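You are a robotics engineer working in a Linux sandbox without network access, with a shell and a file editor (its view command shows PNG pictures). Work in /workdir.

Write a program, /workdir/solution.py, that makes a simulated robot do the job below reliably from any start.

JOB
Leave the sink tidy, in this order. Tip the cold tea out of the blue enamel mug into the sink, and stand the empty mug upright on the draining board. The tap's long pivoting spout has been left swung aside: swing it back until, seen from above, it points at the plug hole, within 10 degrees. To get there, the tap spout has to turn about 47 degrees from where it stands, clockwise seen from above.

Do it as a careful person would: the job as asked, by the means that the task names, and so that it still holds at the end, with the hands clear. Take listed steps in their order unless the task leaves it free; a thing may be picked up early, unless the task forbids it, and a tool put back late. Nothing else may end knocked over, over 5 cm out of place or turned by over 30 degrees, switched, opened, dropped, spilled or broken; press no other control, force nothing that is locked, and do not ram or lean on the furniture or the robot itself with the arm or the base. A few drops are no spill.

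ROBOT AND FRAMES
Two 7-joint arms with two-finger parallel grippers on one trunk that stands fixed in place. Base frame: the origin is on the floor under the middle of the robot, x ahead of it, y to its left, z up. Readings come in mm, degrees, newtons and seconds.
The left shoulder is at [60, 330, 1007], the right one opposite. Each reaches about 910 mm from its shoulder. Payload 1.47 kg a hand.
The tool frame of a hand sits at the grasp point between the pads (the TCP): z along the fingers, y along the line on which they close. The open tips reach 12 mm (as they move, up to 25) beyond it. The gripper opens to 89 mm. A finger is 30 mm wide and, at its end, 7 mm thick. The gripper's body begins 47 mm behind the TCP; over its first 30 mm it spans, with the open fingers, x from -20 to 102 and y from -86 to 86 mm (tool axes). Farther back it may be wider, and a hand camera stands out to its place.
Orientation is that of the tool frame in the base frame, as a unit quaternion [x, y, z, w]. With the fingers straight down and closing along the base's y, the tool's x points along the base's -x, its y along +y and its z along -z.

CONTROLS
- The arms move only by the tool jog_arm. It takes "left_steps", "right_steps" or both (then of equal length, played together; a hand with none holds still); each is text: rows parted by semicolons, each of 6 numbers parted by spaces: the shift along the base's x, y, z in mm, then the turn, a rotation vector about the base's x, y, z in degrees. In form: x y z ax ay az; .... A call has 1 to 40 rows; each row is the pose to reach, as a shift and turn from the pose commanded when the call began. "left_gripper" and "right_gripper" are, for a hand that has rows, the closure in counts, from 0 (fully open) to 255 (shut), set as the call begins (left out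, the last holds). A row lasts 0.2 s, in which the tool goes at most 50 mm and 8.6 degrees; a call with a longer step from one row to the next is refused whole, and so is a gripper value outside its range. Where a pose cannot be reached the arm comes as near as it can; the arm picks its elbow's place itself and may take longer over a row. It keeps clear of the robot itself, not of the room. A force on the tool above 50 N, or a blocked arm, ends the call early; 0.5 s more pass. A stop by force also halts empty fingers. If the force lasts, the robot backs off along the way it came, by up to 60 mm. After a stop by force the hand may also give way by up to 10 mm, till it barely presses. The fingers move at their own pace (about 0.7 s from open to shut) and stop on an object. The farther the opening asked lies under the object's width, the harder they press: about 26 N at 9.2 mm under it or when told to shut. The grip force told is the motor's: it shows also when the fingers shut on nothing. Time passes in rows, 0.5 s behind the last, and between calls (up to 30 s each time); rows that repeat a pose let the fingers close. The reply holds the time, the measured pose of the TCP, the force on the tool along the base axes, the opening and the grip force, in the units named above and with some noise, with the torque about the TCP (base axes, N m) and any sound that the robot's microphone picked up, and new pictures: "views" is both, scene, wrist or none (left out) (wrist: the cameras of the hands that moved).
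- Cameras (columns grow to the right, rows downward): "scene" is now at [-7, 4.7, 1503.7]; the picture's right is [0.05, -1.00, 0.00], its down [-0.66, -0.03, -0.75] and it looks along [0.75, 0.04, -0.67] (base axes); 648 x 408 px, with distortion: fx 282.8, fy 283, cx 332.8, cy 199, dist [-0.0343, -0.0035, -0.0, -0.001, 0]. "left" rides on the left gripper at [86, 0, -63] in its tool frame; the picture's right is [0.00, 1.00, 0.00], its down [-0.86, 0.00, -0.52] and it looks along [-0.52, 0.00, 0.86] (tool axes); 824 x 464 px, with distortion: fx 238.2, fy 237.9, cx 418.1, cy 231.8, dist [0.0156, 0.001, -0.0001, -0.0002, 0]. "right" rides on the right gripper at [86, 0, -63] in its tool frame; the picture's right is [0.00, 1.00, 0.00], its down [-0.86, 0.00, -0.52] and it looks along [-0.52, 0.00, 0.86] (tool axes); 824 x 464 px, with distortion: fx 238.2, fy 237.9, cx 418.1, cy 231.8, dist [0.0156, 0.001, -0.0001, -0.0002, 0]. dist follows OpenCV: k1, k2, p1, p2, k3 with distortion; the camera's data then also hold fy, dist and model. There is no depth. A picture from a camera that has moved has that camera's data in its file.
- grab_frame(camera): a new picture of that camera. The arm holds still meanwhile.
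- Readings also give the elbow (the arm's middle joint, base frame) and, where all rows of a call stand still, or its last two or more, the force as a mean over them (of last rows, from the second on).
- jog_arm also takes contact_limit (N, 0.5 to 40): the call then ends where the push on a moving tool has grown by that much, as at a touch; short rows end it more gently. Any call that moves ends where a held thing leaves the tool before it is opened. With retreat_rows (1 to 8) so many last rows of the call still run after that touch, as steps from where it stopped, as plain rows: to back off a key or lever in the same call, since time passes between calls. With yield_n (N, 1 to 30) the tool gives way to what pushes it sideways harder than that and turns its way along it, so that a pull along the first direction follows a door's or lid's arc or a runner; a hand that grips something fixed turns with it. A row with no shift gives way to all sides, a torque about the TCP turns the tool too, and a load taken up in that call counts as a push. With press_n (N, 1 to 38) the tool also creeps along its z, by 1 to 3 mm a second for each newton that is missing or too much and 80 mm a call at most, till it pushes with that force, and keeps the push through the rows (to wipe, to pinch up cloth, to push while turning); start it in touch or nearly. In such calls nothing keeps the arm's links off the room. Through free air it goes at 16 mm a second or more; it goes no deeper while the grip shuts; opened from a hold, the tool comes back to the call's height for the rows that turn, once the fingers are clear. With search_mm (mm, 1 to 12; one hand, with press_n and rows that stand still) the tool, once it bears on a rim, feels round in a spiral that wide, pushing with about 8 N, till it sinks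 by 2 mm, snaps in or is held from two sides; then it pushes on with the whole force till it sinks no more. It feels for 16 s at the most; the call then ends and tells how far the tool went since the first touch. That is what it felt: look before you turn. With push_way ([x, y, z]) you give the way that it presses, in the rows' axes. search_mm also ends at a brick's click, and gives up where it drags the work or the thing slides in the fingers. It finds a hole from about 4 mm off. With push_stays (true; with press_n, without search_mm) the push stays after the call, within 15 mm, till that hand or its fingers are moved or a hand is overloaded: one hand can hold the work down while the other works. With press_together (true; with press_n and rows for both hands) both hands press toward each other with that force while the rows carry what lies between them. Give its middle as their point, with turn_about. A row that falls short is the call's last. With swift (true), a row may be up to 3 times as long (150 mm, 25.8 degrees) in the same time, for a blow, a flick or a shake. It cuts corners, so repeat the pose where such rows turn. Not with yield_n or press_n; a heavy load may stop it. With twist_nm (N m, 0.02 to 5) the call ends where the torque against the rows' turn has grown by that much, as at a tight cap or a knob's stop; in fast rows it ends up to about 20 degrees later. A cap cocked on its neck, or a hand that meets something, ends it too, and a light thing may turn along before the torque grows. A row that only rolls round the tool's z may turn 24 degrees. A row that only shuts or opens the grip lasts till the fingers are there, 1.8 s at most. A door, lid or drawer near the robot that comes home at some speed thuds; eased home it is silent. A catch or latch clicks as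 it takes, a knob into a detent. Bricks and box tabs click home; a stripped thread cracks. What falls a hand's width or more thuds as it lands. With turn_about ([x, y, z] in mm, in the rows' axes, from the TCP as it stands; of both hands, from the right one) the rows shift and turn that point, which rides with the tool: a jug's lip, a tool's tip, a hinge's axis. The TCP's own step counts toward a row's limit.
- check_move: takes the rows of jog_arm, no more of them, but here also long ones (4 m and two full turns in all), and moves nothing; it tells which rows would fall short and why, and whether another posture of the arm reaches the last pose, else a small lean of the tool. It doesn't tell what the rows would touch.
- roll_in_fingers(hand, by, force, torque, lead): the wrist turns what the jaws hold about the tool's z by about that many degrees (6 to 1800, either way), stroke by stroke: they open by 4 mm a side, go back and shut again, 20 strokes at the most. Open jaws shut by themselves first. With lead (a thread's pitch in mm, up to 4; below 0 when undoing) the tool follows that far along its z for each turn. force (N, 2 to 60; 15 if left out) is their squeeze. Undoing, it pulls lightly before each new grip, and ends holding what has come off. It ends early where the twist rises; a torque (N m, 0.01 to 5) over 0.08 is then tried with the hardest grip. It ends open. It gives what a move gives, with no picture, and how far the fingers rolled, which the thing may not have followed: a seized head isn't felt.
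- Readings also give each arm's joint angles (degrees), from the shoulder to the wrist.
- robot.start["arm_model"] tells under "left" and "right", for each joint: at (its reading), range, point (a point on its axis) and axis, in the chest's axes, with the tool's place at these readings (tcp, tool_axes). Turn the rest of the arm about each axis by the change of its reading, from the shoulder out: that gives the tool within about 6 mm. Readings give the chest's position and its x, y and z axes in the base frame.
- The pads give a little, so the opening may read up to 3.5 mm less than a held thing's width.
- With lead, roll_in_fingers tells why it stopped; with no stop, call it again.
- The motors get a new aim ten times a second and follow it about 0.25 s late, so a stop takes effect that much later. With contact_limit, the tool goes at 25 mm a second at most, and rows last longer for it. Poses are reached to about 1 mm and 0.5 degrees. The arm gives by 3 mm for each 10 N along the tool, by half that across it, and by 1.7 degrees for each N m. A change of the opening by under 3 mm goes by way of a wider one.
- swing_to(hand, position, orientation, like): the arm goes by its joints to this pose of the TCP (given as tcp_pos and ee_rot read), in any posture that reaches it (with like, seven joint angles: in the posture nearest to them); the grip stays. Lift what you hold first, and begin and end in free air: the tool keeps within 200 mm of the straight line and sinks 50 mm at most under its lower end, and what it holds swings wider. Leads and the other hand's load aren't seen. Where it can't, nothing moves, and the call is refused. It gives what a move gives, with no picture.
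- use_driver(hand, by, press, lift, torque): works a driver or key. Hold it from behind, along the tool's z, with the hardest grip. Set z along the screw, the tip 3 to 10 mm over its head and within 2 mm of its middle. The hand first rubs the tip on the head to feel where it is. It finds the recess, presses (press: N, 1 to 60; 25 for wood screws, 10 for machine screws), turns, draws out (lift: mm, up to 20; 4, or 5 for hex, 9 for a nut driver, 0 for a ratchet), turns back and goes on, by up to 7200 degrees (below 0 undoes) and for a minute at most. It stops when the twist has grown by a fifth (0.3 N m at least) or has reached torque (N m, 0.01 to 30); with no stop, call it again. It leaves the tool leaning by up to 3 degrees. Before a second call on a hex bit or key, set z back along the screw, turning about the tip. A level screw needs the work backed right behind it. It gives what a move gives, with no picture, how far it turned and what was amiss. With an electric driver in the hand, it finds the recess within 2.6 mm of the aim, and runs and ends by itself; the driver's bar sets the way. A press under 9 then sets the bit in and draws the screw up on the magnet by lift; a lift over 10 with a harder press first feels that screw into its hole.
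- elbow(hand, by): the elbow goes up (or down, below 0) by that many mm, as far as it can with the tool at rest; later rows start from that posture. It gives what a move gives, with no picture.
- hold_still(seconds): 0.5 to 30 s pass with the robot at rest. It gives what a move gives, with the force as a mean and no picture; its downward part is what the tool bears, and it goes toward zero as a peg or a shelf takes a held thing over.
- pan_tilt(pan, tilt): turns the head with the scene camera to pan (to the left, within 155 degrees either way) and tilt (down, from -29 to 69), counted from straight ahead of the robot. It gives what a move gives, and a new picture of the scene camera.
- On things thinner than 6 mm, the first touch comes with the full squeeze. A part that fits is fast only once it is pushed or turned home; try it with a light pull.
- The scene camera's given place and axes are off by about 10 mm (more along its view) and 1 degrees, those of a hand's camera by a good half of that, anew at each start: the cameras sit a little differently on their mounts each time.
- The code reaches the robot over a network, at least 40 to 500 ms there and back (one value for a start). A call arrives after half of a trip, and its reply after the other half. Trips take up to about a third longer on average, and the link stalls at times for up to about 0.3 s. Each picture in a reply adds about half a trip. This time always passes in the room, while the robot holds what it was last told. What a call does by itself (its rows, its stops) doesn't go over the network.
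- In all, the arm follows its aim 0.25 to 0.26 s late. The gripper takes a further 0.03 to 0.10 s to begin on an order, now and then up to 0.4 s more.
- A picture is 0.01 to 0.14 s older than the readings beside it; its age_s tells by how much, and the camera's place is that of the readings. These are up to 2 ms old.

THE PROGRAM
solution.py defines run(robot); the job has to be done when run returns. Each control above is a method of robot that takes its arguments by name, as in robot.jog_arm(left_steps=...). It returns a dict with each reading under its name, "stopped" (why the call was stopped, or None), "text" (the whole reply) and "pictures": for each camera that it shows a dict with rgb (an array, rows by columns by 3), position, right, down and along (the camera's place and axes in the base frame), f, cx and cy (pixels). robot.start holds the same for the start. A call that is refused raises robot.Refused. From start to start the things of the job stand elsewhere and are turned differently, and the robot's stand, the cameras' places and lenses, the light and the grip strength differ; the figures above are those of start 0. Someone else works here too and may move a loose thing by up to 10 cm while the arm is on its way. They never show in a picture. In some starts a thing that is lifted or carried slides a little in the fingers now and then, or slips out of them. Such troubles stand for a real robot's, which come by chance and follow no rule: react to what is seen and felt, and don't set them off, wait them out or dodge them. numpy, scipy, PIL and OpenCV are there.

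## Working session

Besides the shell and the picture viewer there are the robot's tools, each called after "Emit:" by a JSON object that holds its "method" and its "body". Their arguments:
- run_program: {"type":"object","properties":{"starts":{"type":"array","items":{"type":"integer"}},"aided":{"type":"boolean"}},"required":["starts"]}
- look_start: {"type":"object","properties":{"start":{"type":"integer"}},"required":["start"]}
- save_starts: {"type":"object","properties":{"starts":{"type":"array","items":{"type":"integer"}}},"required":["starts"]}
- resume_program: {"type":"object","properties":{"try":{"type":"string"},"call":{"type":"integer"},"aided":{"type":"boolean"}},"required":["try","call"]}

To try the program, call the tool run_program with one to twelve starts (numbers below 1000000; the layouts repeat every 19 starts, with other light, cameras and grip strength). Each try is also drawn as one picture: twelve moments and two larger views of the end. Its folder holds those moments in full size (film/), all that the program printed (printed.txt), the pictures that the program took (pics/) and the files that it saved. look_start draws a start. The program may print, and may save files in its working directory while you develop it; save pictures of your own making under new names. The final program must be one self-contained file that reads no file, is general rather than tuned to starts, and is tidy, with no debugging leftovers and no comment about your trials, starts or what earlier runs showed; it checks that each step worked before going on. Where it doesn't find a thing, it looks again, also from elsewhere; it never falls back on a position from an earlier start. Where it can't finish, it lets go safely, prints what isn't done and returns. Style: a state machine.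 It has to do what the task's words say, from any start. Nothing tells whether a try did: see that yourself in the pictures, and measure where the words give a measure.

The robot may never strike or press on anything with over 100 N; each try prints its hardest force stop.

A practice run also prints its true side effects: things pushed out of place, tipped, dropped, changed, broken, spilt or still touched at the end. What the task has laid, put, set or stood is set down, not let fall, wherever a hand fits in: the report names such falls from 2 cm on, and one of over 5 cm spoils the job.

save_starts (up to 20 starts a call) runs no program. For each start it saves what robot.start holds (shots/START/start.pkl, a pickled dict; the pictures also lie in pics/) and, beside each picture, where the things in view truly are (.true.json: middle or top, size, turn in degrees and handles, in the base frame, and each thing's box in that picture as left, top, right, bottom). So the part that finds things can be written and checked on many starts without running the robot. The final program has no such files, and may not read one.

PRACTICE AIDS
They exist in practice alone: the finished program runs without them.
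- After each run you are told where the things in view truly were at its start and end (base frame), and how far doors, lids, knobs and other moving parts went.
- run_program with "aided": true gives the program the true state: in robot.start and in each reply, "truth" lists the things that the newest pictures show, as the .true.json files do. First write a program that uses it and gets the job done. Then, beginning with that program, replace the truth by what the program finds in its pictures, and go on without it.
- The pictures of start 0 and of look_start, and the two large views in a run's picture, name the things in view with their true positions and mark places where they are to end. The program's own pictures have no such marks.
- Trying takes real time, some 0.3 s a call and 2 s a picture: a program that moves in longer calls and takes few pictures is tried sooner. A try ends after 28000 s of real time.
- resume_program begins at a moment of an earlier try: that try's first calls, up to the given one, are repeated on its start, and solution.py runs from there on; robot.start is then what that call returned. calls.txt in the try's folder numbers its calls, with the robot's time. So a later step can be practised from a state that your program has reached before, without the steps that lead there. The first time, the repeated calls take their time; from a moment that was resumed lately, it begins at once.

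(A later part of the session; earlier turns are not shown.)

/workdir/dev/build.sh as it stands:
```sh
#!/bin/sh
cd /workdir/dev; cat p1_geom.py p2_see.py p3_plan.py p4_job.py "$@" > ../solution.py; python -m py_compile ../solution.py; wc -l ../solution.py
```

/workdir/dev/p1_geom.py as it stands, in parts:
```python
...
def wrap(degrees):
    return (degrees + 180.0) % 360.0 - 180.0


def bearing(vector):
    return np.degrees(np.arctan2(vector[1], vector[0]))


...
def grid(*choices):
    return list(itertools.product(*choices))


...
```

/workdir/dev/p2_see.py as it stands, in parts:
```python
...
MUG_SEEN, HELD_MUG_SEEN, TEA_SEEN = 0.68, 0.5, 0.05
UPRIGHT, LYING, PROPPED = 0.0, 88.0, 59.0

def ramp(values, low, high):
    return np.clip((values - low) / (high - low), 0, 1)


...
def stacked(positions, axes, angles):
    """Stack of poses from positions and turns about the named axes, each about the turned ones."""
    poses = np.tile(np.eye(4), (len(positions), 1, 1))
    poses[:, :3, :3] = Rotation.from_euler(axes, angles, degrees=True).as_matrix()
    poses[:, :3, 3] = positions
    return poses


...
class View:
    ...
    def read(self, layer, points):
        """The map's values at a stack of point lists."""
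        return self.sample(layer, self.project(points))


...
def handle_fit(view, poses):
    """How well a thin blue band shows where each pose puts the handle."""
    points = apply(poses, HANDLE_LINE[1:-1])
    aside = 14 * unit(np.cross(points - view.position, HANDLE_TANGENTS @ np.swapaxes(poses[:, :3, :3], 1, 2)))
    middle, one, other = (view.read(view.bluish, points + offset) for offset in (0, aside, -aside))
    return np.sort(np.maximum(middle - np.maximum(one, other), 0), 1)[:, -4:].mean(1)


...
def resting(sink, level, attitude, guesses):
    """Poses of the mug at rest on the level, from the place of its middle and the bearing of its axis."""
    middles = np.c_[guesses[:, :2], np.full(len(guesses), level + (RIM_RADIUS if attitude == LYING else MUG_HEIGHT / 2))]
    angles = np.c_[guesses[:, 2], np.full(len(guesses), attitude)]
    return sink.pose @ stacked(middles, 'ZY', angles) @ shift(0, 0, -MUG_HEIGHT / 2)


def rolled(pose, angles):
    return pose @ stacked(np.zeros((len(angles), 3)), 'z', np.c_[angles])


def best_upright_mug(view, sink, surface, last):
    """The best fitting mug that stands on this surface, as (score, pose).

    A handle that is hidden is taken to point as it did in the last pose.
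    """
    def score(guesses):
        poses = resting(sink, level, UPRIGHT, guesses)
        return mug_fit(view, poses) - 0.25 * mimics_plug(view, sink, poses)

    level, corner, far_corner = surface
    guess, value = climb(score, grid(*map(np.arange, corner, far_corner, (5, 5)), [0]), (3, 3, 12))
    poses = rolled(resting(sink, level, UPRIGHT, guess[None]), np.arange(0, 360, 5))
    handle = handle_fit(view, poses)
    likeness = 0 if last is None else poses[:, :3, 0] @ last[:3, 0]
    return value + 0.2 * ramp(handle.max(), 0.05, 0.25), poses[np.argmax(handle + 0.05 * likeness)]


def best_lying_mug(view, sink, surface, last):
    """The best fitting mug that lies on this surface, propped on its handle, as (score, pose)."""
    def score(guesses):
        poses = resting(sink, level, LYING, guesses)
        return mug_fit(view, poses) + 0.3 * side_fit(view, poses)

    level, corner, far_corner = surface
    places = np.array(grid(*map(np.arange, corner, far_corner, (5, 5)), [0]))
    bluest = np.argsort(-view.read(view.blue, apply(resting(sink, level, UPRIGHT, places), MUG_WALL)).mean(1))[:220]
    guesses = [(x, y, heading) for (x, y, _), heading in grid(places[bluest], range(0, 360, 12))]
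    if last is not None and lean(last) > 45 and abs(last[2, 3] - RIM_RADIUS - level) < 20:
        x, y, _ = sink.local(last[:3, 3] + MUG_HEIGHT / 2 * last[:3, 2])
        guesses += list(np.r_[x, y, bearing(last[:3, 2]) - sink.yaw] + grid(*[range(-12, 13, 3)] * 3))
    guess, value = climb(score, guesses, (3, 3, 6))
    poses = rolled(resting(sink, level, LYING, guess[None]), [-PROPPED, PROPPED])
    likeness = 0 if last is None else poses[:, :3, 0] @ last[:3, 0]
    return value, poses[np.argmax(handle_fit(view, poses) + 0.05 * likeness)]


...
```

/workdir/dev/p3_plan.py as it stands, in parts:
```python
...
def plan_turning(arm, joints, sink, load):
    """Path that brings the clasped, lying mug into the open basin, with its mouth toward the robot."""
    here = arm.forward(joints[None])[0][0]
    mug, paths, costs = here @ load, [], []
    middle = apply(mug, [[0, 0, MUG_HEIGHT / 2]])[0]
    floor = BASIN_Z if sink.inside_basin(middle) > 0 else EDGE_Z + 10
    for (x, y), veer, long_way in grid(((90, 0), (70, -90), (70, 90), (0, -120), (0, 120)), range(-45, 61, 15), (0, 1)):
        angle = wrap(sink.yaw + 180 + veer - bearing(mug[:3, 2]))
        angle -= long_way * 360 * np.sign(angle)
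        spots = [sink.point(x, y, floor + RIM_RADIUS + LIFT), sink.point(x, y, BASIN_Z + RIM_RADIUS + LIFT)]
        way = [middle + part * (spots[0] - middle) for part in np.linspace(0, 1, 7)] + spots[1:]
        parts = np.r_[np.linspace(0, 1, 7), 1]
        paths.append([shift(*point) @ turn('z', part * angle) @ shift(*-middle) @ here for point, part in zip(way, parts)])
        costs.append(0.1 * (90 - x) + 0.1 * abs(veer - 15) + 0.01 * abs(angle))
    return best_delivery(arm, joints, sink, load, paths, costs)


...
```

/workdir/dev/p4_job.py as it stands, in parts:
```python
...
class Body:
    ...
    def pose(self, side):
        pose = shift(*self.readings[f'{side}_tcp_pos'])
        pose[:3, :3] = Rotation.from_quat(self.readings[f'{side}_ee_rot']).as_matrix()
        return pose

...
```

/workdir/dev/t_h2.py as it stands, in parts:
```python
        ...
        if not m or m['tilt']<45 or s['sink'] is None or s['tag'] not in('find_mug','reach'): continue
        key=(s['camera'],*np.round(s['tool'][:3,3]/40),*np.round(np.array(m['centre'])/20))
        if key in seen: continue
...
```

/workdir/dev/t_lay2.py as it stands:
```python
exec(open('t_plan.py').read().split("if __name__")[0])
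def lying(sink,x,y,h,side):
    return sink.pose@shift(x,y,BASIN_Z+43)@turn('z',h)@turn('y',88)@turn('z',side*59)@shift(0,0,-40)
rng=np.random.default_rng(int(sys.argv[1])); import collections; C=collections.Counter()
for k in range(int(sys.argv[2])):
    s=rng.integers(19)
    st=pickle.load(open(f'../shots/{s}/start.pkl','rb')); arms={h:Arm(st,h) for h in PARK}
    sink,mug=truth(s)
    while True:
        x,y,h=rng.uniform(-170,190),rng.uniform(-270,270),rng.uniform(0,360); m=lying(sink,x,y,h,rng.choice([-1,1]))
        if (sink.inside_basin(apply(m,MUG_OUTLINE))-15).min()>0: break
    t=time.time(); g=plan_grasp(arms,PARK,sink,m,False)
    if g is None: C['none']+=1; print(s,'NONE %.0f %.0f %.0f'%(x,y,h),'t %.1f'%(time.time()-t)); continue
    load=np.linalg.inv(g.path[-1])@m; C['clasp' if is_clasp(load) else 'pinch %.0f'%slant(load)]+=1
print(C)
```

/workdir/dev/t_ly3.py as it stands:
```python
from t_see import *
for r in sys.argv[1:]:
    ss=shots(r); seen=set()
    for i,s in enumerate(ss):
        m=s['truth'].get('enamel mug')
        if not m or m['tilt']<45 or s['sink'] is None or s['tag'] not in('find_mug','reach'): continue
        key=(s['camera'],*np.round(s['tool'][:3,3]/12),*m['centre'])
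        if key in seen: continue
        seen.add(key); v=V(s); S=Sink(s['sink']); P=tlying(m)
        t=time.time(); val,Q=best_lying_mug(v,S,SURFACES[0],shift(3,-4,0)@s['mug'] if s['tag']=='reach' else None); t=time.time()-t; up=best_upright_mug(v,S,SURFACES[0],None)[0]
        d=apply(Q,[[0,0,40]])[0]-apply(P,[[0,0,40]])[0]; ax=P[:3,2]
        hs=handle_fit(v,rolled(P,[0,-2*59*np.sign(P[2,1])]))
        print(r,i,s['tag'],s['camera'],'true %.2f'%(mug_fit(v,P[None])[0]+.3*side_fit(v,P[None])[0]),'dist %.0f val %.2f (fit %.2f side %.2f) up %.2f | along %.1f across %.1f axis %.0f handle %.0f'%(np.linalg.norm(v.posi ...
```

```bash
cd /workdir/dev; python - <<'EOF'
s=open('p2_see.py').read()
s=s.replace('''    poses = rolled(resting(sink, level, LYING, guess[None]), [-PROPPED, PROPPED])
    likeness = 0 if last is None else poses[:, :3, 0] @ last[:3, 0]
    return value, poses[np.argmax(handle_fit(view, poses) + 0.05 * likeness)]
''','''    return value, with_handle(view, resting(sink, level, LYING, guess[None]), np.r_[-105:-59:5, 60:106:5], last)[1]
''')
s=s.replace('''    poses = rolled(resting(sink, level, UPRIGHT, guess[None]), np.arange(0, 360, 5))
    handle = handle_fit(view, poses)
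    likeness = 0 if last is None else poses[:, :3, 0] @ last[:3, 0]
    return value + 0.2 * ramp(handle.max(), 0.05, 0.25), poses[np.argmax(handle + 0.05 * likeness)]
''','''    handle, pose = with_handle(view, resting(sink, level, UPRIGHT, guess[None]), np.arange(0, 360, 5), last)
    return value + 0.2 * ramp(handle, 0.05, 0.25), pose
''')
s=s.replace('''def rolled(pose, angles):
    return pose @ stacked(np.zeros((len(angles), 3)), 'z', np.c_[angles])
''','''def with_handle(view, mug, rolls, last):
    """The mug turned about its axis by the roll at which its handle shows best, as (score, pose).

    A handle that is hidden is taken to point as it did in the last pose.
    """
    poses = mug @ stacked(np.zeros((len(rolls), 3)), 'z', np.c_[rolls])
    scores = handle_fit(view, poses)
    likeness = 0 if last is None else poses[:, :3, 0] @ last[:3, 0]
    return scores.max(), poses[np.argmax(scores + 0.05 * likeness)]
''')
s=s.replace('''    """The best fitting mug that stands on this surface, as (score, pose).

    A handle that is hidden is taken to point as it did in the last pose.
    """''','''    """The best fitting mug that stands on this surface, as (score, pose)."""''')
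s=s.replace("lies on this surface, propped on its handle, as","lies on this surface, its handle to one side, as")
s=s.replace("UPRIGHT, LYING, PROPPED = 0.0, 88.0, 59.0","UPRIGHT, LYING = 0.0, 88.0")
open('p2_see.py','w').write(s)
s=open('p3_plan.py').read()
s=s.replace("grid(((90, 0), (70, -90), (70, 90), (0, -120), (0, 120)), range(-45, 61, 15), (0, 1))","grid(((90, 0), (70, -90), (70, 90), (20, -120), (20, 120)), (-25, 0, 25), (0, 1))")
s=s.replace("angle = wrap(sink.yaw + 180 + veer - bearing(mug[:3, 2]))","angle = wrap(sink.yaw + bearing((-200 - x, -y)) + veer - bearing(mug[:3, 2]))")
s=s.replace("costs.append(0.1 * (90 - x) + 0.1 * abs(veer - 15) + 0.01 * abs(angle))","costs.append(0.1 * (90 - x) + 0.1 * abs(veer) + 0.01 * abs(angle))")
open('p3_plan.py','w').write(s)
s=open('t_ly3.py').read()
s=s.replace("hs=handle_fit(v,rolled(P,[0,-2*59*np.sign(P[2,1])]))","hs=handle_fit(v,P[None])")
s=s.replace("np.round(s['tool'][:3,3]/12),*m['centre'])","np.round(s['tool'][:3,3]/40),*np.round(np.array(m['centre'])/20))")
open('t_ly3.py','w').write(s)
EOF
export OMP_NUM_THREADS=1; python t_ly3.py 018_start0 019_start3 020_start10 020_start11| cut -c5- | awk '{print $1,$2,$3,$8,$10,$19,$20,$21,$22,$23,$24,$25,$26}' ; (python t_lay2.py 0 40 > /tmp/a.txt &  python t_lay2.py 1 40 > /tmp/b.txt; wait); cat /tmp/a.txt /tmp/b.txt; ./build.sh tracing.py resume.py; grep -n swing_to ../runs/020_start10/calls.txt | head -6;  grep -n swing_to ../runs/020_start11/calls.txt | head -6
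```

```text
start0 5 find_mug 545 1.02 -4.1 across -1.4 axis 6 handle 6 [5.]
start0 6 reach 330 1.07 -4.9 across 3.6 axis -2 handle 2 [0.]
start0 7 reach 207 0.91 -5.0 across 2.1 axis -3 handle 21 [0.]
start0 8 reach 169 0.85 -0.2 across 0.9 axis 3 handle 26 [22.]
start0 9 find_mug 560 0.98 -0.7 across 5.1 axis 3 handle 3 [5.]
start0 10 reach 378 1.15 4.0 across 0.2 axis 2 handle 1 [21.]
start0 11 reach 224 0.93 7.4 across 1.3 axis 2 handle 2 [40.]
start0 12 reach 181 0.83 2.8 across 2.3 axis -1 handle 0 [41.]
start3 5 find_mug 560 1.15 -0.6 across 0.8 axis 2 handle 2 [1.]
start3 6 reach 359 1.13 -0.8 across 0.2 axis -4 handle 4 [24.]
start3 7 reach 199 1.04 -0.3 across 0.9 axis -7 handle 13 [3.]
start3 8 reach 162 0.98 -0.6 across -0.1 axis -5 handle 4 [9.]
start3 9 find_mug 555 0.99 -2.7 across -1.7 axis -2 handle 2 [14.]
start3 10 reach 330 1.02 0.3 across -1.7 axis 0 handle 0 [54.]
start3 11 reach 215 0.93 6.1 across -0.8 axis -0 handle 0 [42.]
start3 12 reach 181 0.83 4.4 across 1.8 axis -5 handle 4 [45.]
start10 12 find_mug 530 1.16 5.6 across -2.3 axis -2 handle 10 [4.]
start10 13 reach 320 1.15 -3.4 across -0.3 axis -4 handle 4 [34.]
start10 14 reach 192 0.99 -4.1 across -0.2 axis -3 handle 3 [55.]
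start10 15 reach 153 0.91 -4.9 across 5.0 axis -8 handle 9 [62.]
start10 24 find_mug 528 1.34 -4.4 across -3.4 axis 0 handle 9 [16.]
start10 25 reach 344 1.40 -0.4 across -3.5 axis 1 handle 9 [24.]
start10 26 reach 184 1.44 -0.9 across 1.2 axis 1 handle 9 [69.]
start10 27 reach 153 1.12 -1.3 across -0.7 axis 0 handle 9 [65.]
start10 29 find_mug 530 1.33 -4.0 across -2.8 axis -0 handle 9 [13.]
start10 31 reach 191 1.44 -0.7 across 2.2 axis -1 handle 9 [70.]
start11 12 find_mug 554 1.15 -0.6 across -1.2 axis 0 handle 1 [25.]
start11 13 reach 284 0.62 -10.0 across -2.6 axis -175 handle 17 [9.]
start11 22 find_mug 554 1.14 0.7 across -1.7 axis 1 handle 1 [25.]
5 NONE -83 210 81 t 1.2
Counter({'clasp': 18, 'pinch 60': 11, 'pinch 50': 8, 'pinch 40': 2, 'none': 1})
Counter({'clasp': 19, 'pinch 50': 9, 'pinch 40': 7, 'pinch 60': 5})
1225 ../solution.py
3:3 4.8 s swing_to
7:7 11.1 s swing_to
14:14 26.4 s swing_to
38:38 87.2 s swing_to
41:41 94.3 s swing_to
54:54 131.2 s swing_to
3:3 4.1 s swing_to
7:7 8.5 s swing_to
14:14 19.8 s swing_to
38:38 71.6 s swing_to
41:41 77.2 s swing_to
45:45 90.1 s swing_to
```

```bash
cd /workdir; ls; ls dev; wc -l dev/p*.py; ls runs | tail -20
```

```text
__pycache__
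dev
pics
runs
shots
solution.py
start0
base.py
build.sh
cal.pkl
cal0.pkl
calib.py
cam.py
data.py
drop.py
e1.py
e2.py
kin.py
m1.py
p1_geom.py
p1_geom.v1
p2_see.py
p2_see.v1
p3_old.py
p3_plan.py
p3_plan.v1
p4_job.py
p4_job.v1
proto.py
proto_head.py
resume.py
sh.py
t_blk.py
t_cal.py
t_col.py
t_cover.py
t_dbg.py
t_f.py
t_f2.py
t_feat.py
t_h.py
t_h2.py
t_held.py
t_lay.py
t_lay2.py
t_ly.py
t_ly2.py
t_ly3.py
t_ly4.py
t_mug.py
t_mug2.py
t_ov.py
t_ov2.py
t_park.py
t_plan.py
t_reg.py
t_reg2.py
t_see.py
t_sh.py
t_sp.py
t_spot.py
t_v.py
t_x.py
tracing.py
truthly.py
  262 dev/p1_geom.py
  270 dev/p2_see.py
  141 dev/p3_old.py
  241 dev/p3_plan.py
  383 dev/p4_job.py
   76 dev/proto.py
   48 dev/proto_head.py
 1421 total
015_start123
015_start124
015_start125
015_start126
015_start127
015_start128
015_start129
015_start130
016_start0
017_start3
018_start0
019_start3
020_start10
020_start11
020_start12
020_start13
020_start2
020_start5
020_start7
020_start8
```

```bash
cd /workdir/dev; cat p1_geom.py; cat build.sh
```

```text
"""Tidy the sink: empty the mug, stand it on the draining board, swing the spout back.

Lengths are in mm and angles in degrees unless a name says otherwise. A pose is a
4 x 4 matrix in the base frame; most functions also take stacks of poses.
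"""
import collections
import contextlib
import enum
import itertools

import cv2
import numpy as np
from scipy.spatial.transform import Rotation

# ------------------------------------------------------------------------ dimensions
# The sink unit. Its frame lies on the floor under the plug hole, x toward the wall.
BASIN_Z, BOARD_Z, EDGE_Z = 640.0, 794.0, 800.0
BASIN_MIDDLE, BASIN_HALF, BASIN_CORNER = np.array([10.0, 0.0]), np.array([216.0, 304.0]), 110.0
FRONT_X = -265.0
BOARD_MIDDLE, BOARD_HALF = np.array([-45.0, -504.0]), np.array([175.0, 155.0])
SURFACES = ((BASIN_Z, (-175, -275), (195, 275)), (BOARD_Z, (-245, -680), (160, -305)))      # height and corners
PLUG_RADIUS = 43.0
PIVOT = np.array([208.0, -138.0])
TAP_BLOCK = np.array([[265.0, -195.5, 804.0], [295.0, -81.0, 971.0]])
SPOUT_LENGTH, SPOUT_RADIUS, SPOUT_Z, SPOUT_SLOPE, OUTLET_Z = 165.0, 7.5, 972.0, -0.09, 932.0
FIXTURES = np.array([
    TAP_BLOCK,
    [[285, -700, 790], [900, 352, 903]],      # splash back
    [[188, -160, 885], [260, -116, 980]],     # tap body
    [[190, -255, 885], [235, -138, 975]],     # tap lever
    [[163, -426, 790], [300, -207, 864]],     # sponge tray
    [[205, -655, 790], [320, -425, 1040]],    # bottles
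    [[168, -20, 990], [900, 2000, 2200]],     # bay window
    [[260, -90, 990], [900, 0, 2200]],        # its slanting side
    [[-245, 370, 700], [900, 1500, 945]],     # dish rack and pot
], float)

# The mug. Its frame lies in the middle of its foot, z toward the rim, x toward the handle.
MUG_HEIGHT, RIM_RADIUS, WALL_RADIUS = 80.0, 43.0, 40.5
HANDLE_LINE = np.array([[40, 0, 64], [52, 0, 70], [63, 0, 69], [71, 0, 61], [73, 0, 50],
                        [69, 0, 38], [59, 0, 28], [48, 0, 23], [40, 0, 22]], float)
HANDLE_HALF_WIDTH = 7.0

# Edges of an open finger that its hand's camera sees, in the tool frame.
FINGER_EDGES = np.array([[[15.2, 52.9, -26], [15.2, 52, 8.1]], [[15.2, 51, 11.1], [15.2, 46.8, 11.1]],
                         [[11.2, 44.8, 11.6], [-12.1, 44.8, 11.6]], [[-15.1, 44.8, 7.6], [-15.1, 44.8, -24]]])

# Balls (x, y, z, radius) that fill the hand, in the tool frame.
HAND_BALLS = np.array(
    [[0, s * y, z, r] for s in (-1, 1)
     for y, z, r in ((28, 10, 15), (36, -18, 17), (56, -46, 16), (27, -70, 27), (22, -100, 33), (12, -130, 38))]
    + [[0, 0, -165, 50], [0, 0, -205, 42], [0, 0, -247, 43], [-42, 0, -98, 25], [86, 0, -63, 26], [58, 0, -100, 12]],
    float)

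# ------------------------------------------------------------------------ poses


def turn(axis, degrees):
    """Pose that turns about the axis 'x', 'y' or 'z'."""
    pose = np.eye(4)
    pose[:3, :3] = Rotation.from_euler(axis, degrees, degrees=True).as_matrix()
    return pose


def shift(x, y, z):
    pose = np.eye(4)
    pose[:3, 3] = x, y, z
    return pose


def raised(pose, height):
    return shift(0, 0, height) @ pose


def moved_to(pose, point):
    return shift(*(point - pose[:3, 3])) @ pose


def apply(pose, points):
    return np.asarray(points, float) @ np.swapaxes(pose[..., :3, :3], -1, -2) + pose[..., None, :3, 3]


def wrap(degrees):
    return (degrees + 180.0) % 360.0 - 180.0


def bearing(vector):
    return np.degrees(np.arctan2(vector[1], vector[0]))


def lean(pose):
    """Angle between the z axis of the pose and the vertical."""
    return np.degrees(np.arccos(np.clip(pose[2, 2], -1, 1)))


def hand_pose(point, heading, tilt):
    """Fingers tilted from straight down toward the heading, with the camera on the upper side."""
    return shift(*point) @ turn('z', heading) @ turn('y', -tilt) @ turn('x', 180)


def difference(start, end):
    """Shift and rotation vector (radians) from one pose to another, in base axes."""
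    relative = end[..., :3, :3] @ np.swapaxes(start[..., :3, :3], -1, -2)
    return end[..., :3, 3] - start[..., :3, 3], Rotation.from_matrix(relative).as_rotvec()


def between(start, end, part):
    move, rotvec = difference(start, end)
    pose = start.copy()
    pose[..., :3, 3] += part * move
    pose[..., :3, :3] = Rotation.from_rotvec(part * rotvec).as_matrix() @ start[..., :3, :3]
    return pose


def eased(path, speed, spin):
    """Poses along the path, one for each row of 0.2 s, with a soft start and stop."""
    times = [0.0]
    for start, end in zip(path, path[1:]):
        move, rotvec = difference(start, end)
        times.append(times[-1] + max(np.linalg.norm(move) / speed, np.degrees(np.linalg.norm(rotvec)) / spin, 1e-3))
    rows = np.arange(1, int(times[-1] / 0.2) + 4)
    strides = np.minimum(np.minimum(rows, rows[::-1]), 3)
    places = np.interp(np.cumsum(strides) / strides.sum() * times[-1], times, np.arange(len(path)))
    legs = np.minimum(places.astype(int), len(path) - 2)
    return [between(path[leg], path[leg + 1], place - leg) for leg, place in zip(legs, places)]


def ring(radius, z, count=24):
    angles = np.linspace(0, 2 * np.pi, count, endpoint=False)
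    return np.c_[radius * np.cos(angles), radius * np.sin(angles), np.full(count, z)]


def grid(*choices):
    return list(itertools.product(*choices))


# ------------------------------------------------------------------------ the room and the arms
MUG_OUTLINE = np.r_[ring(RIM_RADIUS, MUG_HEIGHT, 8), ring(WALL_RADIUS, 0, 8), HANDLE_LINE[2:7:2]]
MUG_LEEWAY = 10.0                 # the mug may pass nearer to the furniture than the arm may


class Sink:
    """The sink unit where it was seen, and the free space around it."""

    def __init__(self, pose):
        self.pose = pose
        self.yaw = bearing(pose[:3, 0])
        self.spout_bearing = None

    def point(self, x, y, z):
        return apply(self.pose, [[x, y, z]])[0]

    def local(self, points):
        return (points - self.pose[:3, 3]) @ self.pose[:3, :3]

    def plug_bearing(self):
        """Bearing of the plug hole from the spout's pivot."""
        return self.yaw + bearing(-PIVOT)

    def spout_point(self, direction, radius):
        along = turn('z', direction)[:3, 0]
        return self.point(*PIVOT, SPOUT_Z + SPOUT_SLOPE * radius) + radius * along

    def inside_basin(self, points):
        """How far the points lie inside the basin's outline, seen from above."""
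        over = np.abs(self.local(points)[..., :2] - BASIN_MIDDLE) - (BASIN_HALF - BASIN_CORNER)
        return BASIN_CORNER - np.linalg.norm(np.maximum(over, 0), axis=-1) - np.minimum(over.max(-1), 0)

    def inside_board(self, point):
        """How far the point lies inside the draining board's outline, seen from above."""
        return (BOARD_HALF - np.abs(self.local(point)[:2] - BOARD_MIDDLE)).min()

    def distance(self, points, with_spout=True):
        """Distance from the points to the nearest piece of furniture."""
        local = self.local(points)
        height = local[..., 2] - EDGE_Z
        taper = np.clip(-height * 0.08, 0, None)
        aside = np.maximum(self.inside_basin(points) - taper, FRONT_X - local[..., 0])
        gap = np.hypot(np.maximum(aside, 0), np.maximum(height, 0)) + np.minimum(np.maximum(aside, height), 0)
        gap = np.minimum(gap, local[..., 2] - BASIN_Z)
        for low, high in FIXTURES:
            gap = np.minimum(gap, np.linalg.norm(local - np.clip(local, low, high), axis=-1))
        if with_spout and self.spout_bearing is not None:
            root, bend = (self.spout_point(self.spout_bearing, r) for r in (0, SPOUT_LENGTH))
            for a, b in ((root, bend), (bend, np.r_[bend[:2], OUTLET_Z])):
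                part = np.clip((points - a) @ (b - a) / ((b - a) @ (b - a)), 0, 1)
                gap = np.minimum(gap, np.linalg.norm(points - a - part[..., None] * (b - a), axis=-1) - 10)
        return gap


class Arm:
    """Kinematics of one arm, for stacks of joint angles in radians."""

    def __init__(self, start, side):
        model, chest = start['arm_model'][side], np.array(start['chest position'])
        self.at, self.range = np.radians(model['at']), np.radians(model['range'])
        self.points, self.axes = np.array(model['point']) + chest, np.array(model['axis'])
        self.axes /= np.linalg.norm(self.axes, axis=1, keepdims=True)
        self.cross = np.cross(np.eye(3), self.axes[:, None])
        self.tool = shift(*(chest + model['tcp']))
        self.tool[:3, :3] = Rotation.from_matrix(np.transpose(model['tool_axes'])).as_matrix()
        self.side, self.shoulder = side, self.points[0]

    def forward(self, joints):
        """Tool poses, and a point and the axis of each joint."""
        chain, link = (np.tile(np.eye(4), (len(joints), 1, 1)) for _ in range(2))
        points, axes = [], []
        for point, axis, cross, angle in zip(self.points, self.axes, self.cross, (joints - self.at).T):
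            points.append(chain[:, :3, :3] @ point + chain[:, :3, 3])
            axes.append(chain[:, :3, :3] @ axis)
            angle = angle[:, None, None]
            link[:, :3, :3] = np.eye(3) + np.sin(angle) * cross + (1 - np.cos(angle)) * (cross @ cross)
            link[:, :3, 3] = point - link[:, :3, :3] @ point
            chain = chain @ link
        return chain @ self.tool, np.stack(points, 1), np.stack(axes, 1)

    def track(self, joints, aims, rounds=4):
        """Joint angles at the aims by the least joint motion, as the controller moves."""
        for _ in range(rounds):
            tool, points, axes = self.forward(joints)
            move, rotvec = difference(tool, aims)
            jacobian = np.concatenate([np.cross(axes, tool[:, None, :3, 3] - points) / 300, axes], 2)
            normal = np.swapaxes(jacobian, 1, 2) @ jacobian + 1e-3 * np.eye(6)
            step = (jacobian @ np.linalg.solve(normal, np.c_[move / 300, rotvec][..., None]))[..., 0]
            joints = np.clip(joints + np.clip(step, -0.3, 0.3), *self.range.T)
        return joints

    def margins(self, joints, aims, sink, load, with_spout):
        """Clearance to the furniture and spare reach; either is negative where an aim fails."""
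        tool, points, axes = self.forward(joints)
        elbow, wrist = points[:, 3], points[:, 5]
        forearm = axes[:, 4] * np.sum(axes[:, 4] * (elbow - wrist), 1, keepdims=True)
        balls = HAND_BALLS
        if load is not None:
            balls = np.r_[balls, np.c_[apply(load, MUG_OUTLINE), np.full(len(MUG_OUTLINE), -MUG_LEEWAY)]]
        links = [elbow, (wrist + points[:, 6]) / 2] + [wrist + part * forearm for part in np.linspace(0, 1, 6)]
        centres = np.concatenate([apply(aims, balls[:, :3]), np.stack(links, 1)], 1)
        radii = np.r_[balls[:, 3], 80, 55, np.full(6, 62)]
        clearance = (sink.distance(centres, with_spout) - radii).min(1)
        move, rotvec = difference(tool, aims)
        miss = np.linalg.norm(move, axis=1) + 200 * np.linalg.norm(rotvec, axis=1)
        slack = np.degrees(np.minimum(joints - self.range[:, 0], self.range[:, 1] - joints)).min(1)
        spare = np.minimum(2 * slack - 10, 640 - np.linalg.norm(wrist - self.shoulder, axis=1))
        return clearance, np.where(miss > 6, -miss, spare)

    def rate(self, joints, paths, sink, load=None, with_spout=True):
        """Follow each path of tool poses in thought: its least margin, and the joints at its end."""
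        paths = np.asarray(paths)
        joints = np.tile(joints, (len(paths), 1)) if np.ndim(joints) == 1 else joints
        last, least = self.forward(joints)[0], np.full(len(paths), np.inf)
        for aims in np.swapaxes(paths, 0, 1):
            move, rotvec = difference(last, aims)
            count = int(max(np.linalg.norm(move, axis=1).max() / 45, np.linalg.norm(rotvec, axis=1).max() / 0.25)) + 1
            for index in range(1, count + 1):
                step = between(last, aims, index / count)
                before, joints = joints, self.track(joints, step)
                calm = np.maximum(50 - np.degrees(np.abs(joints - before)).max(1), 15)
                least = np.min([least, calm, *self.margins(joints, step, sink, load, with_spout)], 0)
            last = aims
        return least, joints


#!/bin/sh
cd /workdir/dev; cat p1_geom.py p2_see.py p3_plan.py p4_job.py "$@" > ../solution.py; python -m py_compile ../solution.py; wc -l ../solution.py
```

```bash
cd /workdir/dev; cat p2_see.py
```

```text
# ------------------------------------------------------------------------ seeing
# The least scores that count as a find.
FINGERS_SEEN, SINK_SEEN, TAP_SEEN, SPOUT_SEEN = 0.5, 1.1, 0.75, 0.2
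MUG_SEEN, HELD_MUG_SEEN, TEA_SEEN = 0.68, 0.5, 0.05
UPRIGHT, LYING = 0.0, 88.0


def ramp(values, low, high):
    return np.clip((values - low) / (high - low), 0, 1)


def unit(vectors):
    return vectors / (np.linalg.norm(vectors, axis=-1, keepdims=True) + 1e-9)


def stacked(positions, axes, angles):
    """Stack of poses from positions and turns about the named axes, each about the turned ones."""
    poses = np.tile(np.eye(4), (len(positions), 1, 1))
    poses[:, :3, :3] = Rotation.from_euler(axes, angles, degrees=True).as_matrix()
    poses[:, :3, 3] = positions
    return poses


def climb(score, guesses, spread, rounds=9, brood=250):
    """Random search that breeds from the best guesses in ever smaller steps: (guess, score)."""
    random = np.random.default_rng(0)
    guesses = np.array(guesses, float)
    values = np.concatenate([score(part) for part in np.array_split(guesses, len(guesses) // 2000 + 1)])
    for step in 0.75 ** np.arange(rounds):
        best = np.argsort(-values)[:12]
        young = guesses[random.choice(best, brood)] + step * random.normal(0, spread, (brood, len(spread)))
        guesses, values = np.r_[guesses[best], young], np.r_[values[best], score(young)]
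    return guesses[values.argmax()], values.max()


class View:
    """A picture turned into maps of evidence that can be read at points in the room."""

    def __init__(self, picture, mount_error=(0, 0, 0)):
        self.picture = picture
        self.axes = np.array([picture['right'], picture['down'], picture['along']])
        self.position = np.array(picture['position']) + mount_error @ self.axes
        logs = np.log(cv2.GaussianBlur(np.float32(picture['rgb']), (0, 0), 0.7) + 10)
        self.light = logs.mean(2)
        tint = logs - self.light[..., None]
        tint -= np.median(tint[np.abs(tint).max(2) <= np.quantile(np.abs(tint).max(2), 0.7)], 0)
        red, green, blue = cv2.split(tint)
        self.blue = ramp(blue - red, 0.3, 0.8) * ramp(blue - green, 0.05, 0.2)
        self.bluish = ramp(blue - red, 0.1, 1.1)
        self.tea = ramp(red - green, 0.15, 0.35) * ramp(red - blue, 0.25, 0.5)
        self.wood = ramp(red - green, 0.08, 0.22) * ramp(red - blue, 0.2, 0.45)
        self.detail = ramp(np.abs(self.light - cv2.GaussianBlur(self.light, (0, 0), 2)), 0.02, 0.12)

    def project(self, points):
        x, y, z = np.moveaxis((points - self.position) @ self.axes.T, -1, 0)
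        x, y = x / np.maximum(z, 1), y / np.maximum(z, 1)
        square = np.minimum(x * x + y * y, 5)
        k1, k2 = self.picture['dist'][:2]
        gain = 1 + square * (k1 + square * k2)
        return np.stack([self.picture['f'] * gain * x + self.picture['cx'],
                         self.picture['fy'] * gain * y + self.picture['cy']], -1)

    @staticmethod
    def sample(layer, pixels, border=cv2.BORDER_CONSTANT):
        flat = np.float32(pixels).reshape(len(pixels), -1, 2)
        return cv2.remap(layer, flat, None, cv2.INTER_LINEAR, borderMode=border).reshape(pixels.shape[:-1])

    def read(self, layer, points):
        """The map's values at a stack of point lists."""
        return self.sample(layer, self.project(points))


def find_mount_error(shots):
    """How far a hand's camera sits from its given place, in its own axes, by the edges of the open fingers."""
    ends = np.r_[FINGER_EDGES, FINGER_EDGES * (1, -1, 1)]
    points = ends[:, :1] + np.linspace(0, 1, 10)[:, None] * (ends[:, 1:] - ends[:, :1])
    weights = np.tile([1.5, 0.5, 1, 1.5], 2) / 9

    def fit(view, tool, errors):
        pixels = view.project(apply(tool, points) - (errors @ view.axes)[:, None, None])
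        across = 1.5 * unit((pixels[:, :, -1:] - pixels[:, :, :1])[..., ::-1] * (1, -1))
        one, other = (view.sample(view.light, pixels + side * across, cv2.BORDER_REPLICATE) for side in (-1, 1))
        return np.sqrt(ramp(np.abs(one - other), 0.02, 0.5)).mean(2) @ weights

    def score(errors):
        return np.mean([fit(view, tool, errors) for view, tool in shots], 0)

    error, value = climb(score, grid(*[np.arange(-18, 19, 1.5)] * 3), (1, 1, 1))
    return error if value > FINGERS_SEEN else np.zeros(3)


def sink_parts(view, poses):
    """How well the tap's wooden block, the plug hole and the unit's front edge fit each pose."""
    (face, right, bottom), (back, left, top) = TAP_BLOCK
    inside, outside = [], []
    for gap in (3, 8, 16):
        for points, out in ((inside, -gap), (outside, gap)):
            points += grid([face], (right - out, left + out), np.linspace(bottom + 60, top - 5, 6))
            points += grid([back + out], np.linspace(right + 8, left - 8, 8), [top])
    block = view.read(view.wood, apply(poses, inside)).mean(1) - view.read(view.wood, apply(poses, outside)).mean(1)
    rings = [view.read(view.detail, apply(poses, np.concatenate([ring(PLUG_RADIUS * size, BASIN_Z) for size in sizes]))).mean(1)
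             for sizes in ((0.7, 0.85, 1.0), (1.3, 1.45))]
    below, above = (view.read(view.light, apply(poses, grid([FRONT_X], np.linspace(-650, 300, 30), heights)))
                    for heights in ((735, 750), (790, 805)))
    return block, rings[0] - rings[1], np.clip(below - above, 0, 0.8).mean(1)


def find_sink(view, known=None):
    """The sink's pose, looked for anywhere ahead or near a known pose; None if it isn't seen."""
    def poses(guesses):
        return stacked(np.c_[guesses[:, :2], np.zeros(len(guesses))], 'z', guesses[:, 2:])

    def score(guesses):
        block, plug, edge = sink_parts(view, poses(guesses))
        if known is None:
            return block + 0.5 * plug + edge
        return block + 0.5 * plug - 0.02 * (guesses[:, 2] - known.yaw) ** 2

    if known is None:
        guesses = grid(np.arange(400, 860, 15), np.arange(-150, 500, 15), (-10, -5, 0, 5, 10))
    else:
        guesses = np.r_[known.pose[:2, 3], known.yaw] + grid(np.arange(-45, 46, 5), np.arange(-45, 46, 5), [0])
    guess, value = climb(score, guesses, (8, 8, 1.5))
    return Sink(poses(guess[None])[0]) if value > (SINK_SEEN if known is None else TAP_SEEN) else None


def find_spout(view, sink):
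    """Bearing of the spout from its pivot, by the streaks along its chrome tube; None if it isn't seen."""
    directions = sink.yaw + np.arange(105, 255, 0.5)
    radii, offsets = np.arange(50.0, 160.0, 4), np.arange(-20.0, 21.0, 2)
    tube = np.array([(r, side, SPOUT_Z + SPOUT_SLOPE * r) for r, side in grid(radii, offsets)])
    poses = stacked(np.tile(sink.point(*PIVOT, 0), (len(directions), 1)), 'z', directions[:, None])
    light = view.read(view.light, apply(poses, tube)).reshape(len(directions), len(radii), len(offsets))
    across, along = np.abs(np.diff(light, axis=2))[:, 1:], np.abs(np.diff(light, axis=1))[:, :, 1:]
    streaks = ramp(across - along, 0, 0.2).mean(1)
    on_tube = np.abs(offsets[1:] - 1) < SPOUT_RADIUS + 2
    scores = streaks[:, on_tube].mean(1) - streaks[:, ~on_tube].mean(1)
    near = (np.abs(directions - directions[scores.argmax()]) < 8) * np.maximum(scores - scores.max() / 2, 0)
    return float(near @ directions / near.sum()) if scores.max() > SPOUT_SEEN else None


MUG_WALL = np.concatenate([ring(WALL_RADIUS, z, 14) for z in (9, 28, 47, 66)])
MUG_DISC = np.r_[ring(31, 0, 10), ring(14, 0, 4)]
MUG_MOUTH = MUG_DISC + (0, 0, MUG_HEIGHT)
HANDLE_TANGENTS = unit(HANDLE_LINE[2:] - HANDLE_LINE[:-2])


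def rim_fit(view, poses):
    """How much of the rim shows as a step from the white inside to the dark bead, from 0 to 1."""
    rim = view.project(apply(poses, ring(WALL_RADIUS, MUG_HEIGHT, 36)))
    outward = unit((np.roll(rim, 1, 1) - np.roll(rim, -1, 1))[..., ::-1] * (1, -1))
    outward *= np.sign(np.sum(outward * (rim - rim.mean(1, keepdims=True)), -1, keepdims=True))
    scale = view.picture['f'] / np.linalg.norm(poses[:, :3, 3] + MUG_HEIGHT * poses[:, :3, 2] - view.position, axis=1)
    steps = np.maximum(1.3 * scale, 1.1)[:, None, None, None] * np.arange(-4, 5)[:, None]
    profile = view.sample(view.light, rim[:, :, None] + steps * outward[:, :, None], cv2.BORDER_REPLICATE)
    drops = ramp(profile[..., :-2] - profile[..., 2:], 0.05, 0.5)
    return (drops * (0.3, 0.5, 0.75, 1.0, 0.75, 0.5, 0.3)).max(2).mean(1)


def handle_fit(view, poses):
    """How well a thin blue band shows where each pose puts the handle."""
    points = apply(poses, HANDLE_LINE[1:-1])
    aside = 14 * unit(np.cross(points - view.position, HANDLE_TANGENTS @ np.swapaxes(poses[:, :3, :3], 1, 2)))
    middle, one, other = (view.read(view.bluish, points + offset) for offset in (0, aside, -aside))
    return np.sort(np.maximum(middle - np.maximum(one, other), 0), 1)[:, -4:].mean(1)


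def mug_fit(view, poses):
    """How well the mug at each pose explains the picture: blue outside, rim, and tea or white within."""
    eye = ((view.position - poses[:, :3, 3])[:, None] @ poses[:, :3, :3])
    wall_facing = np.maximum(np.sum(unit(eye - MUG_WALL) * unit(MUG_WALL * (1, 1, 0)), -1), 0)
    foot_facing, mouth_facing = (np.maximum(sign * unit(eye[:, 0] - (0, 0, z))[:, 2], 0) for sign, z in ((-1, 0), (1, MUG_HEIGHT)))
    wall = np.pi * (wall_facing * (view.read(view.blue, apply(poses, MUG_WALL)) - 0.25)).mean(1)
    foot = 0.8 * foot_facing * (view.read(view.blue, apply(poses, MUG_DISC)).mean(1) - 0.25)
    tea, blue, detail = (view.read(layer, apply(poses, MUG_MOUTH)).mean(1) for layer in (view.tea, view.blue, view.detail))
    mouth = mouth_facing * (0.4 * tea - blue - 0.6 * np.maximum(detail - 0.35, 0))
    return wall + foot + mouth + ramp(mouth_facing, 0.05, 0.45) * rim_fit(view, poses)


def side_fit(view, poses):
    """How well each pose explains the mug's side: the blue ends at both flanks and at the rim's dark bead."""
    eye = (view.position - poses[:, :3, 3])[:, None] @ poses[:, :3, :3]
    faced = poses @ stacked(np.zeros((len(poses), 3)), 'z', bearing(eye.T).T)
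    inner, outer = (view.read(view.bluish, apply(faced, grid([8], (-radius, radius), (15, 30, 45, 60)))) for radius in (35, 45))
    wall, bead, beyond = (view.read(view.light, apply(faced, np.roll(ring(radius, z), 4, 0)[:9]))
                          for radius, z in ((WALL_RADIUS, 70), (RIM_RADIUS - 1, 78), (RIM_RADIUS, 87)))
    sideways = ramp(-unit(eye[:, 0] - (0, 0, MUG_HEIGHT))[:, 2], -0.7, -0.2)
    return sideways * (ramp(inner - outer, 0, 0.5).mean(1) + ramp(np.minimum(wall, beyond) - bead, 0, 0.35).mean(1))


def mimics_plug(view, sink, poses):
    """Whether each pose puts the rim where, seen from afar, the plug hole's ring would pass for it."""
    sight = sink.point(0, 0, BASIN_Z) - view.position
    mouths = poses[:, :3, 3] + MUG_HEIGHT * poses[:, :3, 2] - view.position
    return (np.linalg.norm(np.cross(mouths, unit(sight)), axis=1) < 25) & (np.linalg.norm(sight) > 400)


def resting(sink, level, attitude, guesses):
    """Poses of the mug at rest on the level, from the place of its middle and the bearing of its axis."""
    middles = np.c_[guesses[:, :2], np.full(len(guesses), level + (RIM_RADIUS if attitude == LYING else MUG_HEIGHT / 2))]
    angles = np.c_[guesses[:, 2], np.full(len(guesses), attitude)]
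    return sink.pose @ stacked(middles, 'ZY', angles) @ shift(0, 0, -MUG_HEIGHT / 2)


def with_handle(view, mug, rolls, last):
    """The mug turned about its axis by the roll at which its handle shows best, as (score, pose).

    A handle that is hidden is taken to point as it did in the last pose.
    """
    poses = mug @ stacked(np.zeros((len(rolls), 3)), 'z', np.c_[rolls])
    scores = handle_fit(view, poses)
    likeness = 0 if last is None else poses[:, :3, 0] @ last[:3, 0]
    return scores.max(), poses[np.argmax(scores + 0.05 * likeness)]


def best_upright_mug(view, sink, surface, last):
    """The best fitting mug that stands on this surface, as (score, pose)."""
    def score(guesses):
        poses = resting(sink, level, UPRIGHT, guesses)
        return mug_fit(view, poses) - 0.25 * mimics_plug(view, sink, poses)

    level, corner, far_corner = surface
    guess, value = climb(score, grid(*map(np.arange, corner, far_corner, (5, 5)), [0]), (3, 3, 12))
    handle, pose = with_handle(view, resting(sink, level, UPRIGHT, guess[None]), np.arange(0, 360, 5), last)
    return value + 0.2 * ramp(handle, 0.05, 0.25), pose


def best_lying_mug(view, sink, surface, last):
    """The best fitting mug that lies on this surface, its handle to one side, as (score, pose)."""
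    def score(guesses):
        poses = resting(sink, level, LYING, guesses)
        return mug_fit(view, poses) + 0.3 * side_fit(view, poses)

    level, corner, far_corner = surface
    places = np.array(grid(*map(np.arange, corner, far_corner, (5, 5)), [0]))
    bluest = np.argsort(-view.read(view.blue, apply(resting(sink, level, UPRIGHT, places), MUG_WALL)).mean(1))[:220]
    guesses = [(x, y, heading) for (x, y, _), heading in grid(places[bluest], range(0, 360, 12))]
    if last is not None and lean(last) > 45 and abs(last[2, 3] - RIM_RADIUS - level) < 20:
        x, y, _ = sink.local(last[:3, 3] + MUG_HEIGHT / 2 * last[:3, 2])
        guesses += list(np.r_[x, y, bearing(last[:3, 2]) - sink.yaw] + grid(*[range(-12, 13, 3)] * 3))
    guess, value = climb(score, guesses, (3, 3, 6))
    return value, with_handle(view, resting(sink, level, LYING, guess[None]), np.r_[-105:-59:5, 60:106:5], last)[1]


def find_mug(view, sink, last):
    """Pose of the mug at rest in the basin or beside it; None if it isn't seen."""
    fits = [best(view, sink, surface, last) for surface, best in grid(SURFACES, (best_upright_mug, best_lying_mug))]
    value, pose = max(fits, key=lambda fit: fit[0])
    return pose if value > MUG_SEEN else None


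def find_held_mug(view, tool, load):
    """The mug's pose in the tool frame, looked for around the last one; None if it isn't seen."""
    def loads(guesses):
        return stacked(guesses[:, :3], 'XYZ', guesses[:, 3:]) @ load

    def score(guesses):
        return mug_fit(view, tool @ loads(guesses)) - 0.006 * np.sum((guesses / spread) ** 2, 1)

    spread = np.array([6, 3, 14, 2.5, 12, 3])
    guess, value = climb(score, np.random.default_rng(0).normal(0, spread, (4000, 6)), spread / 2.5, rounds=10, brood=400)
    return loads(guess[None])[0] if value > HELD_MUG_SEEN else None


def shows_tea(view, mug):
    """Whether tea shows low down in the mug."""
    points = np.concatenate([MUG_DISC + (0, 0, height) for height in (5, 15, 25)])
    return view.read(view.tea, apply(mug[None], points)).mean() > TEA_SEEN
```

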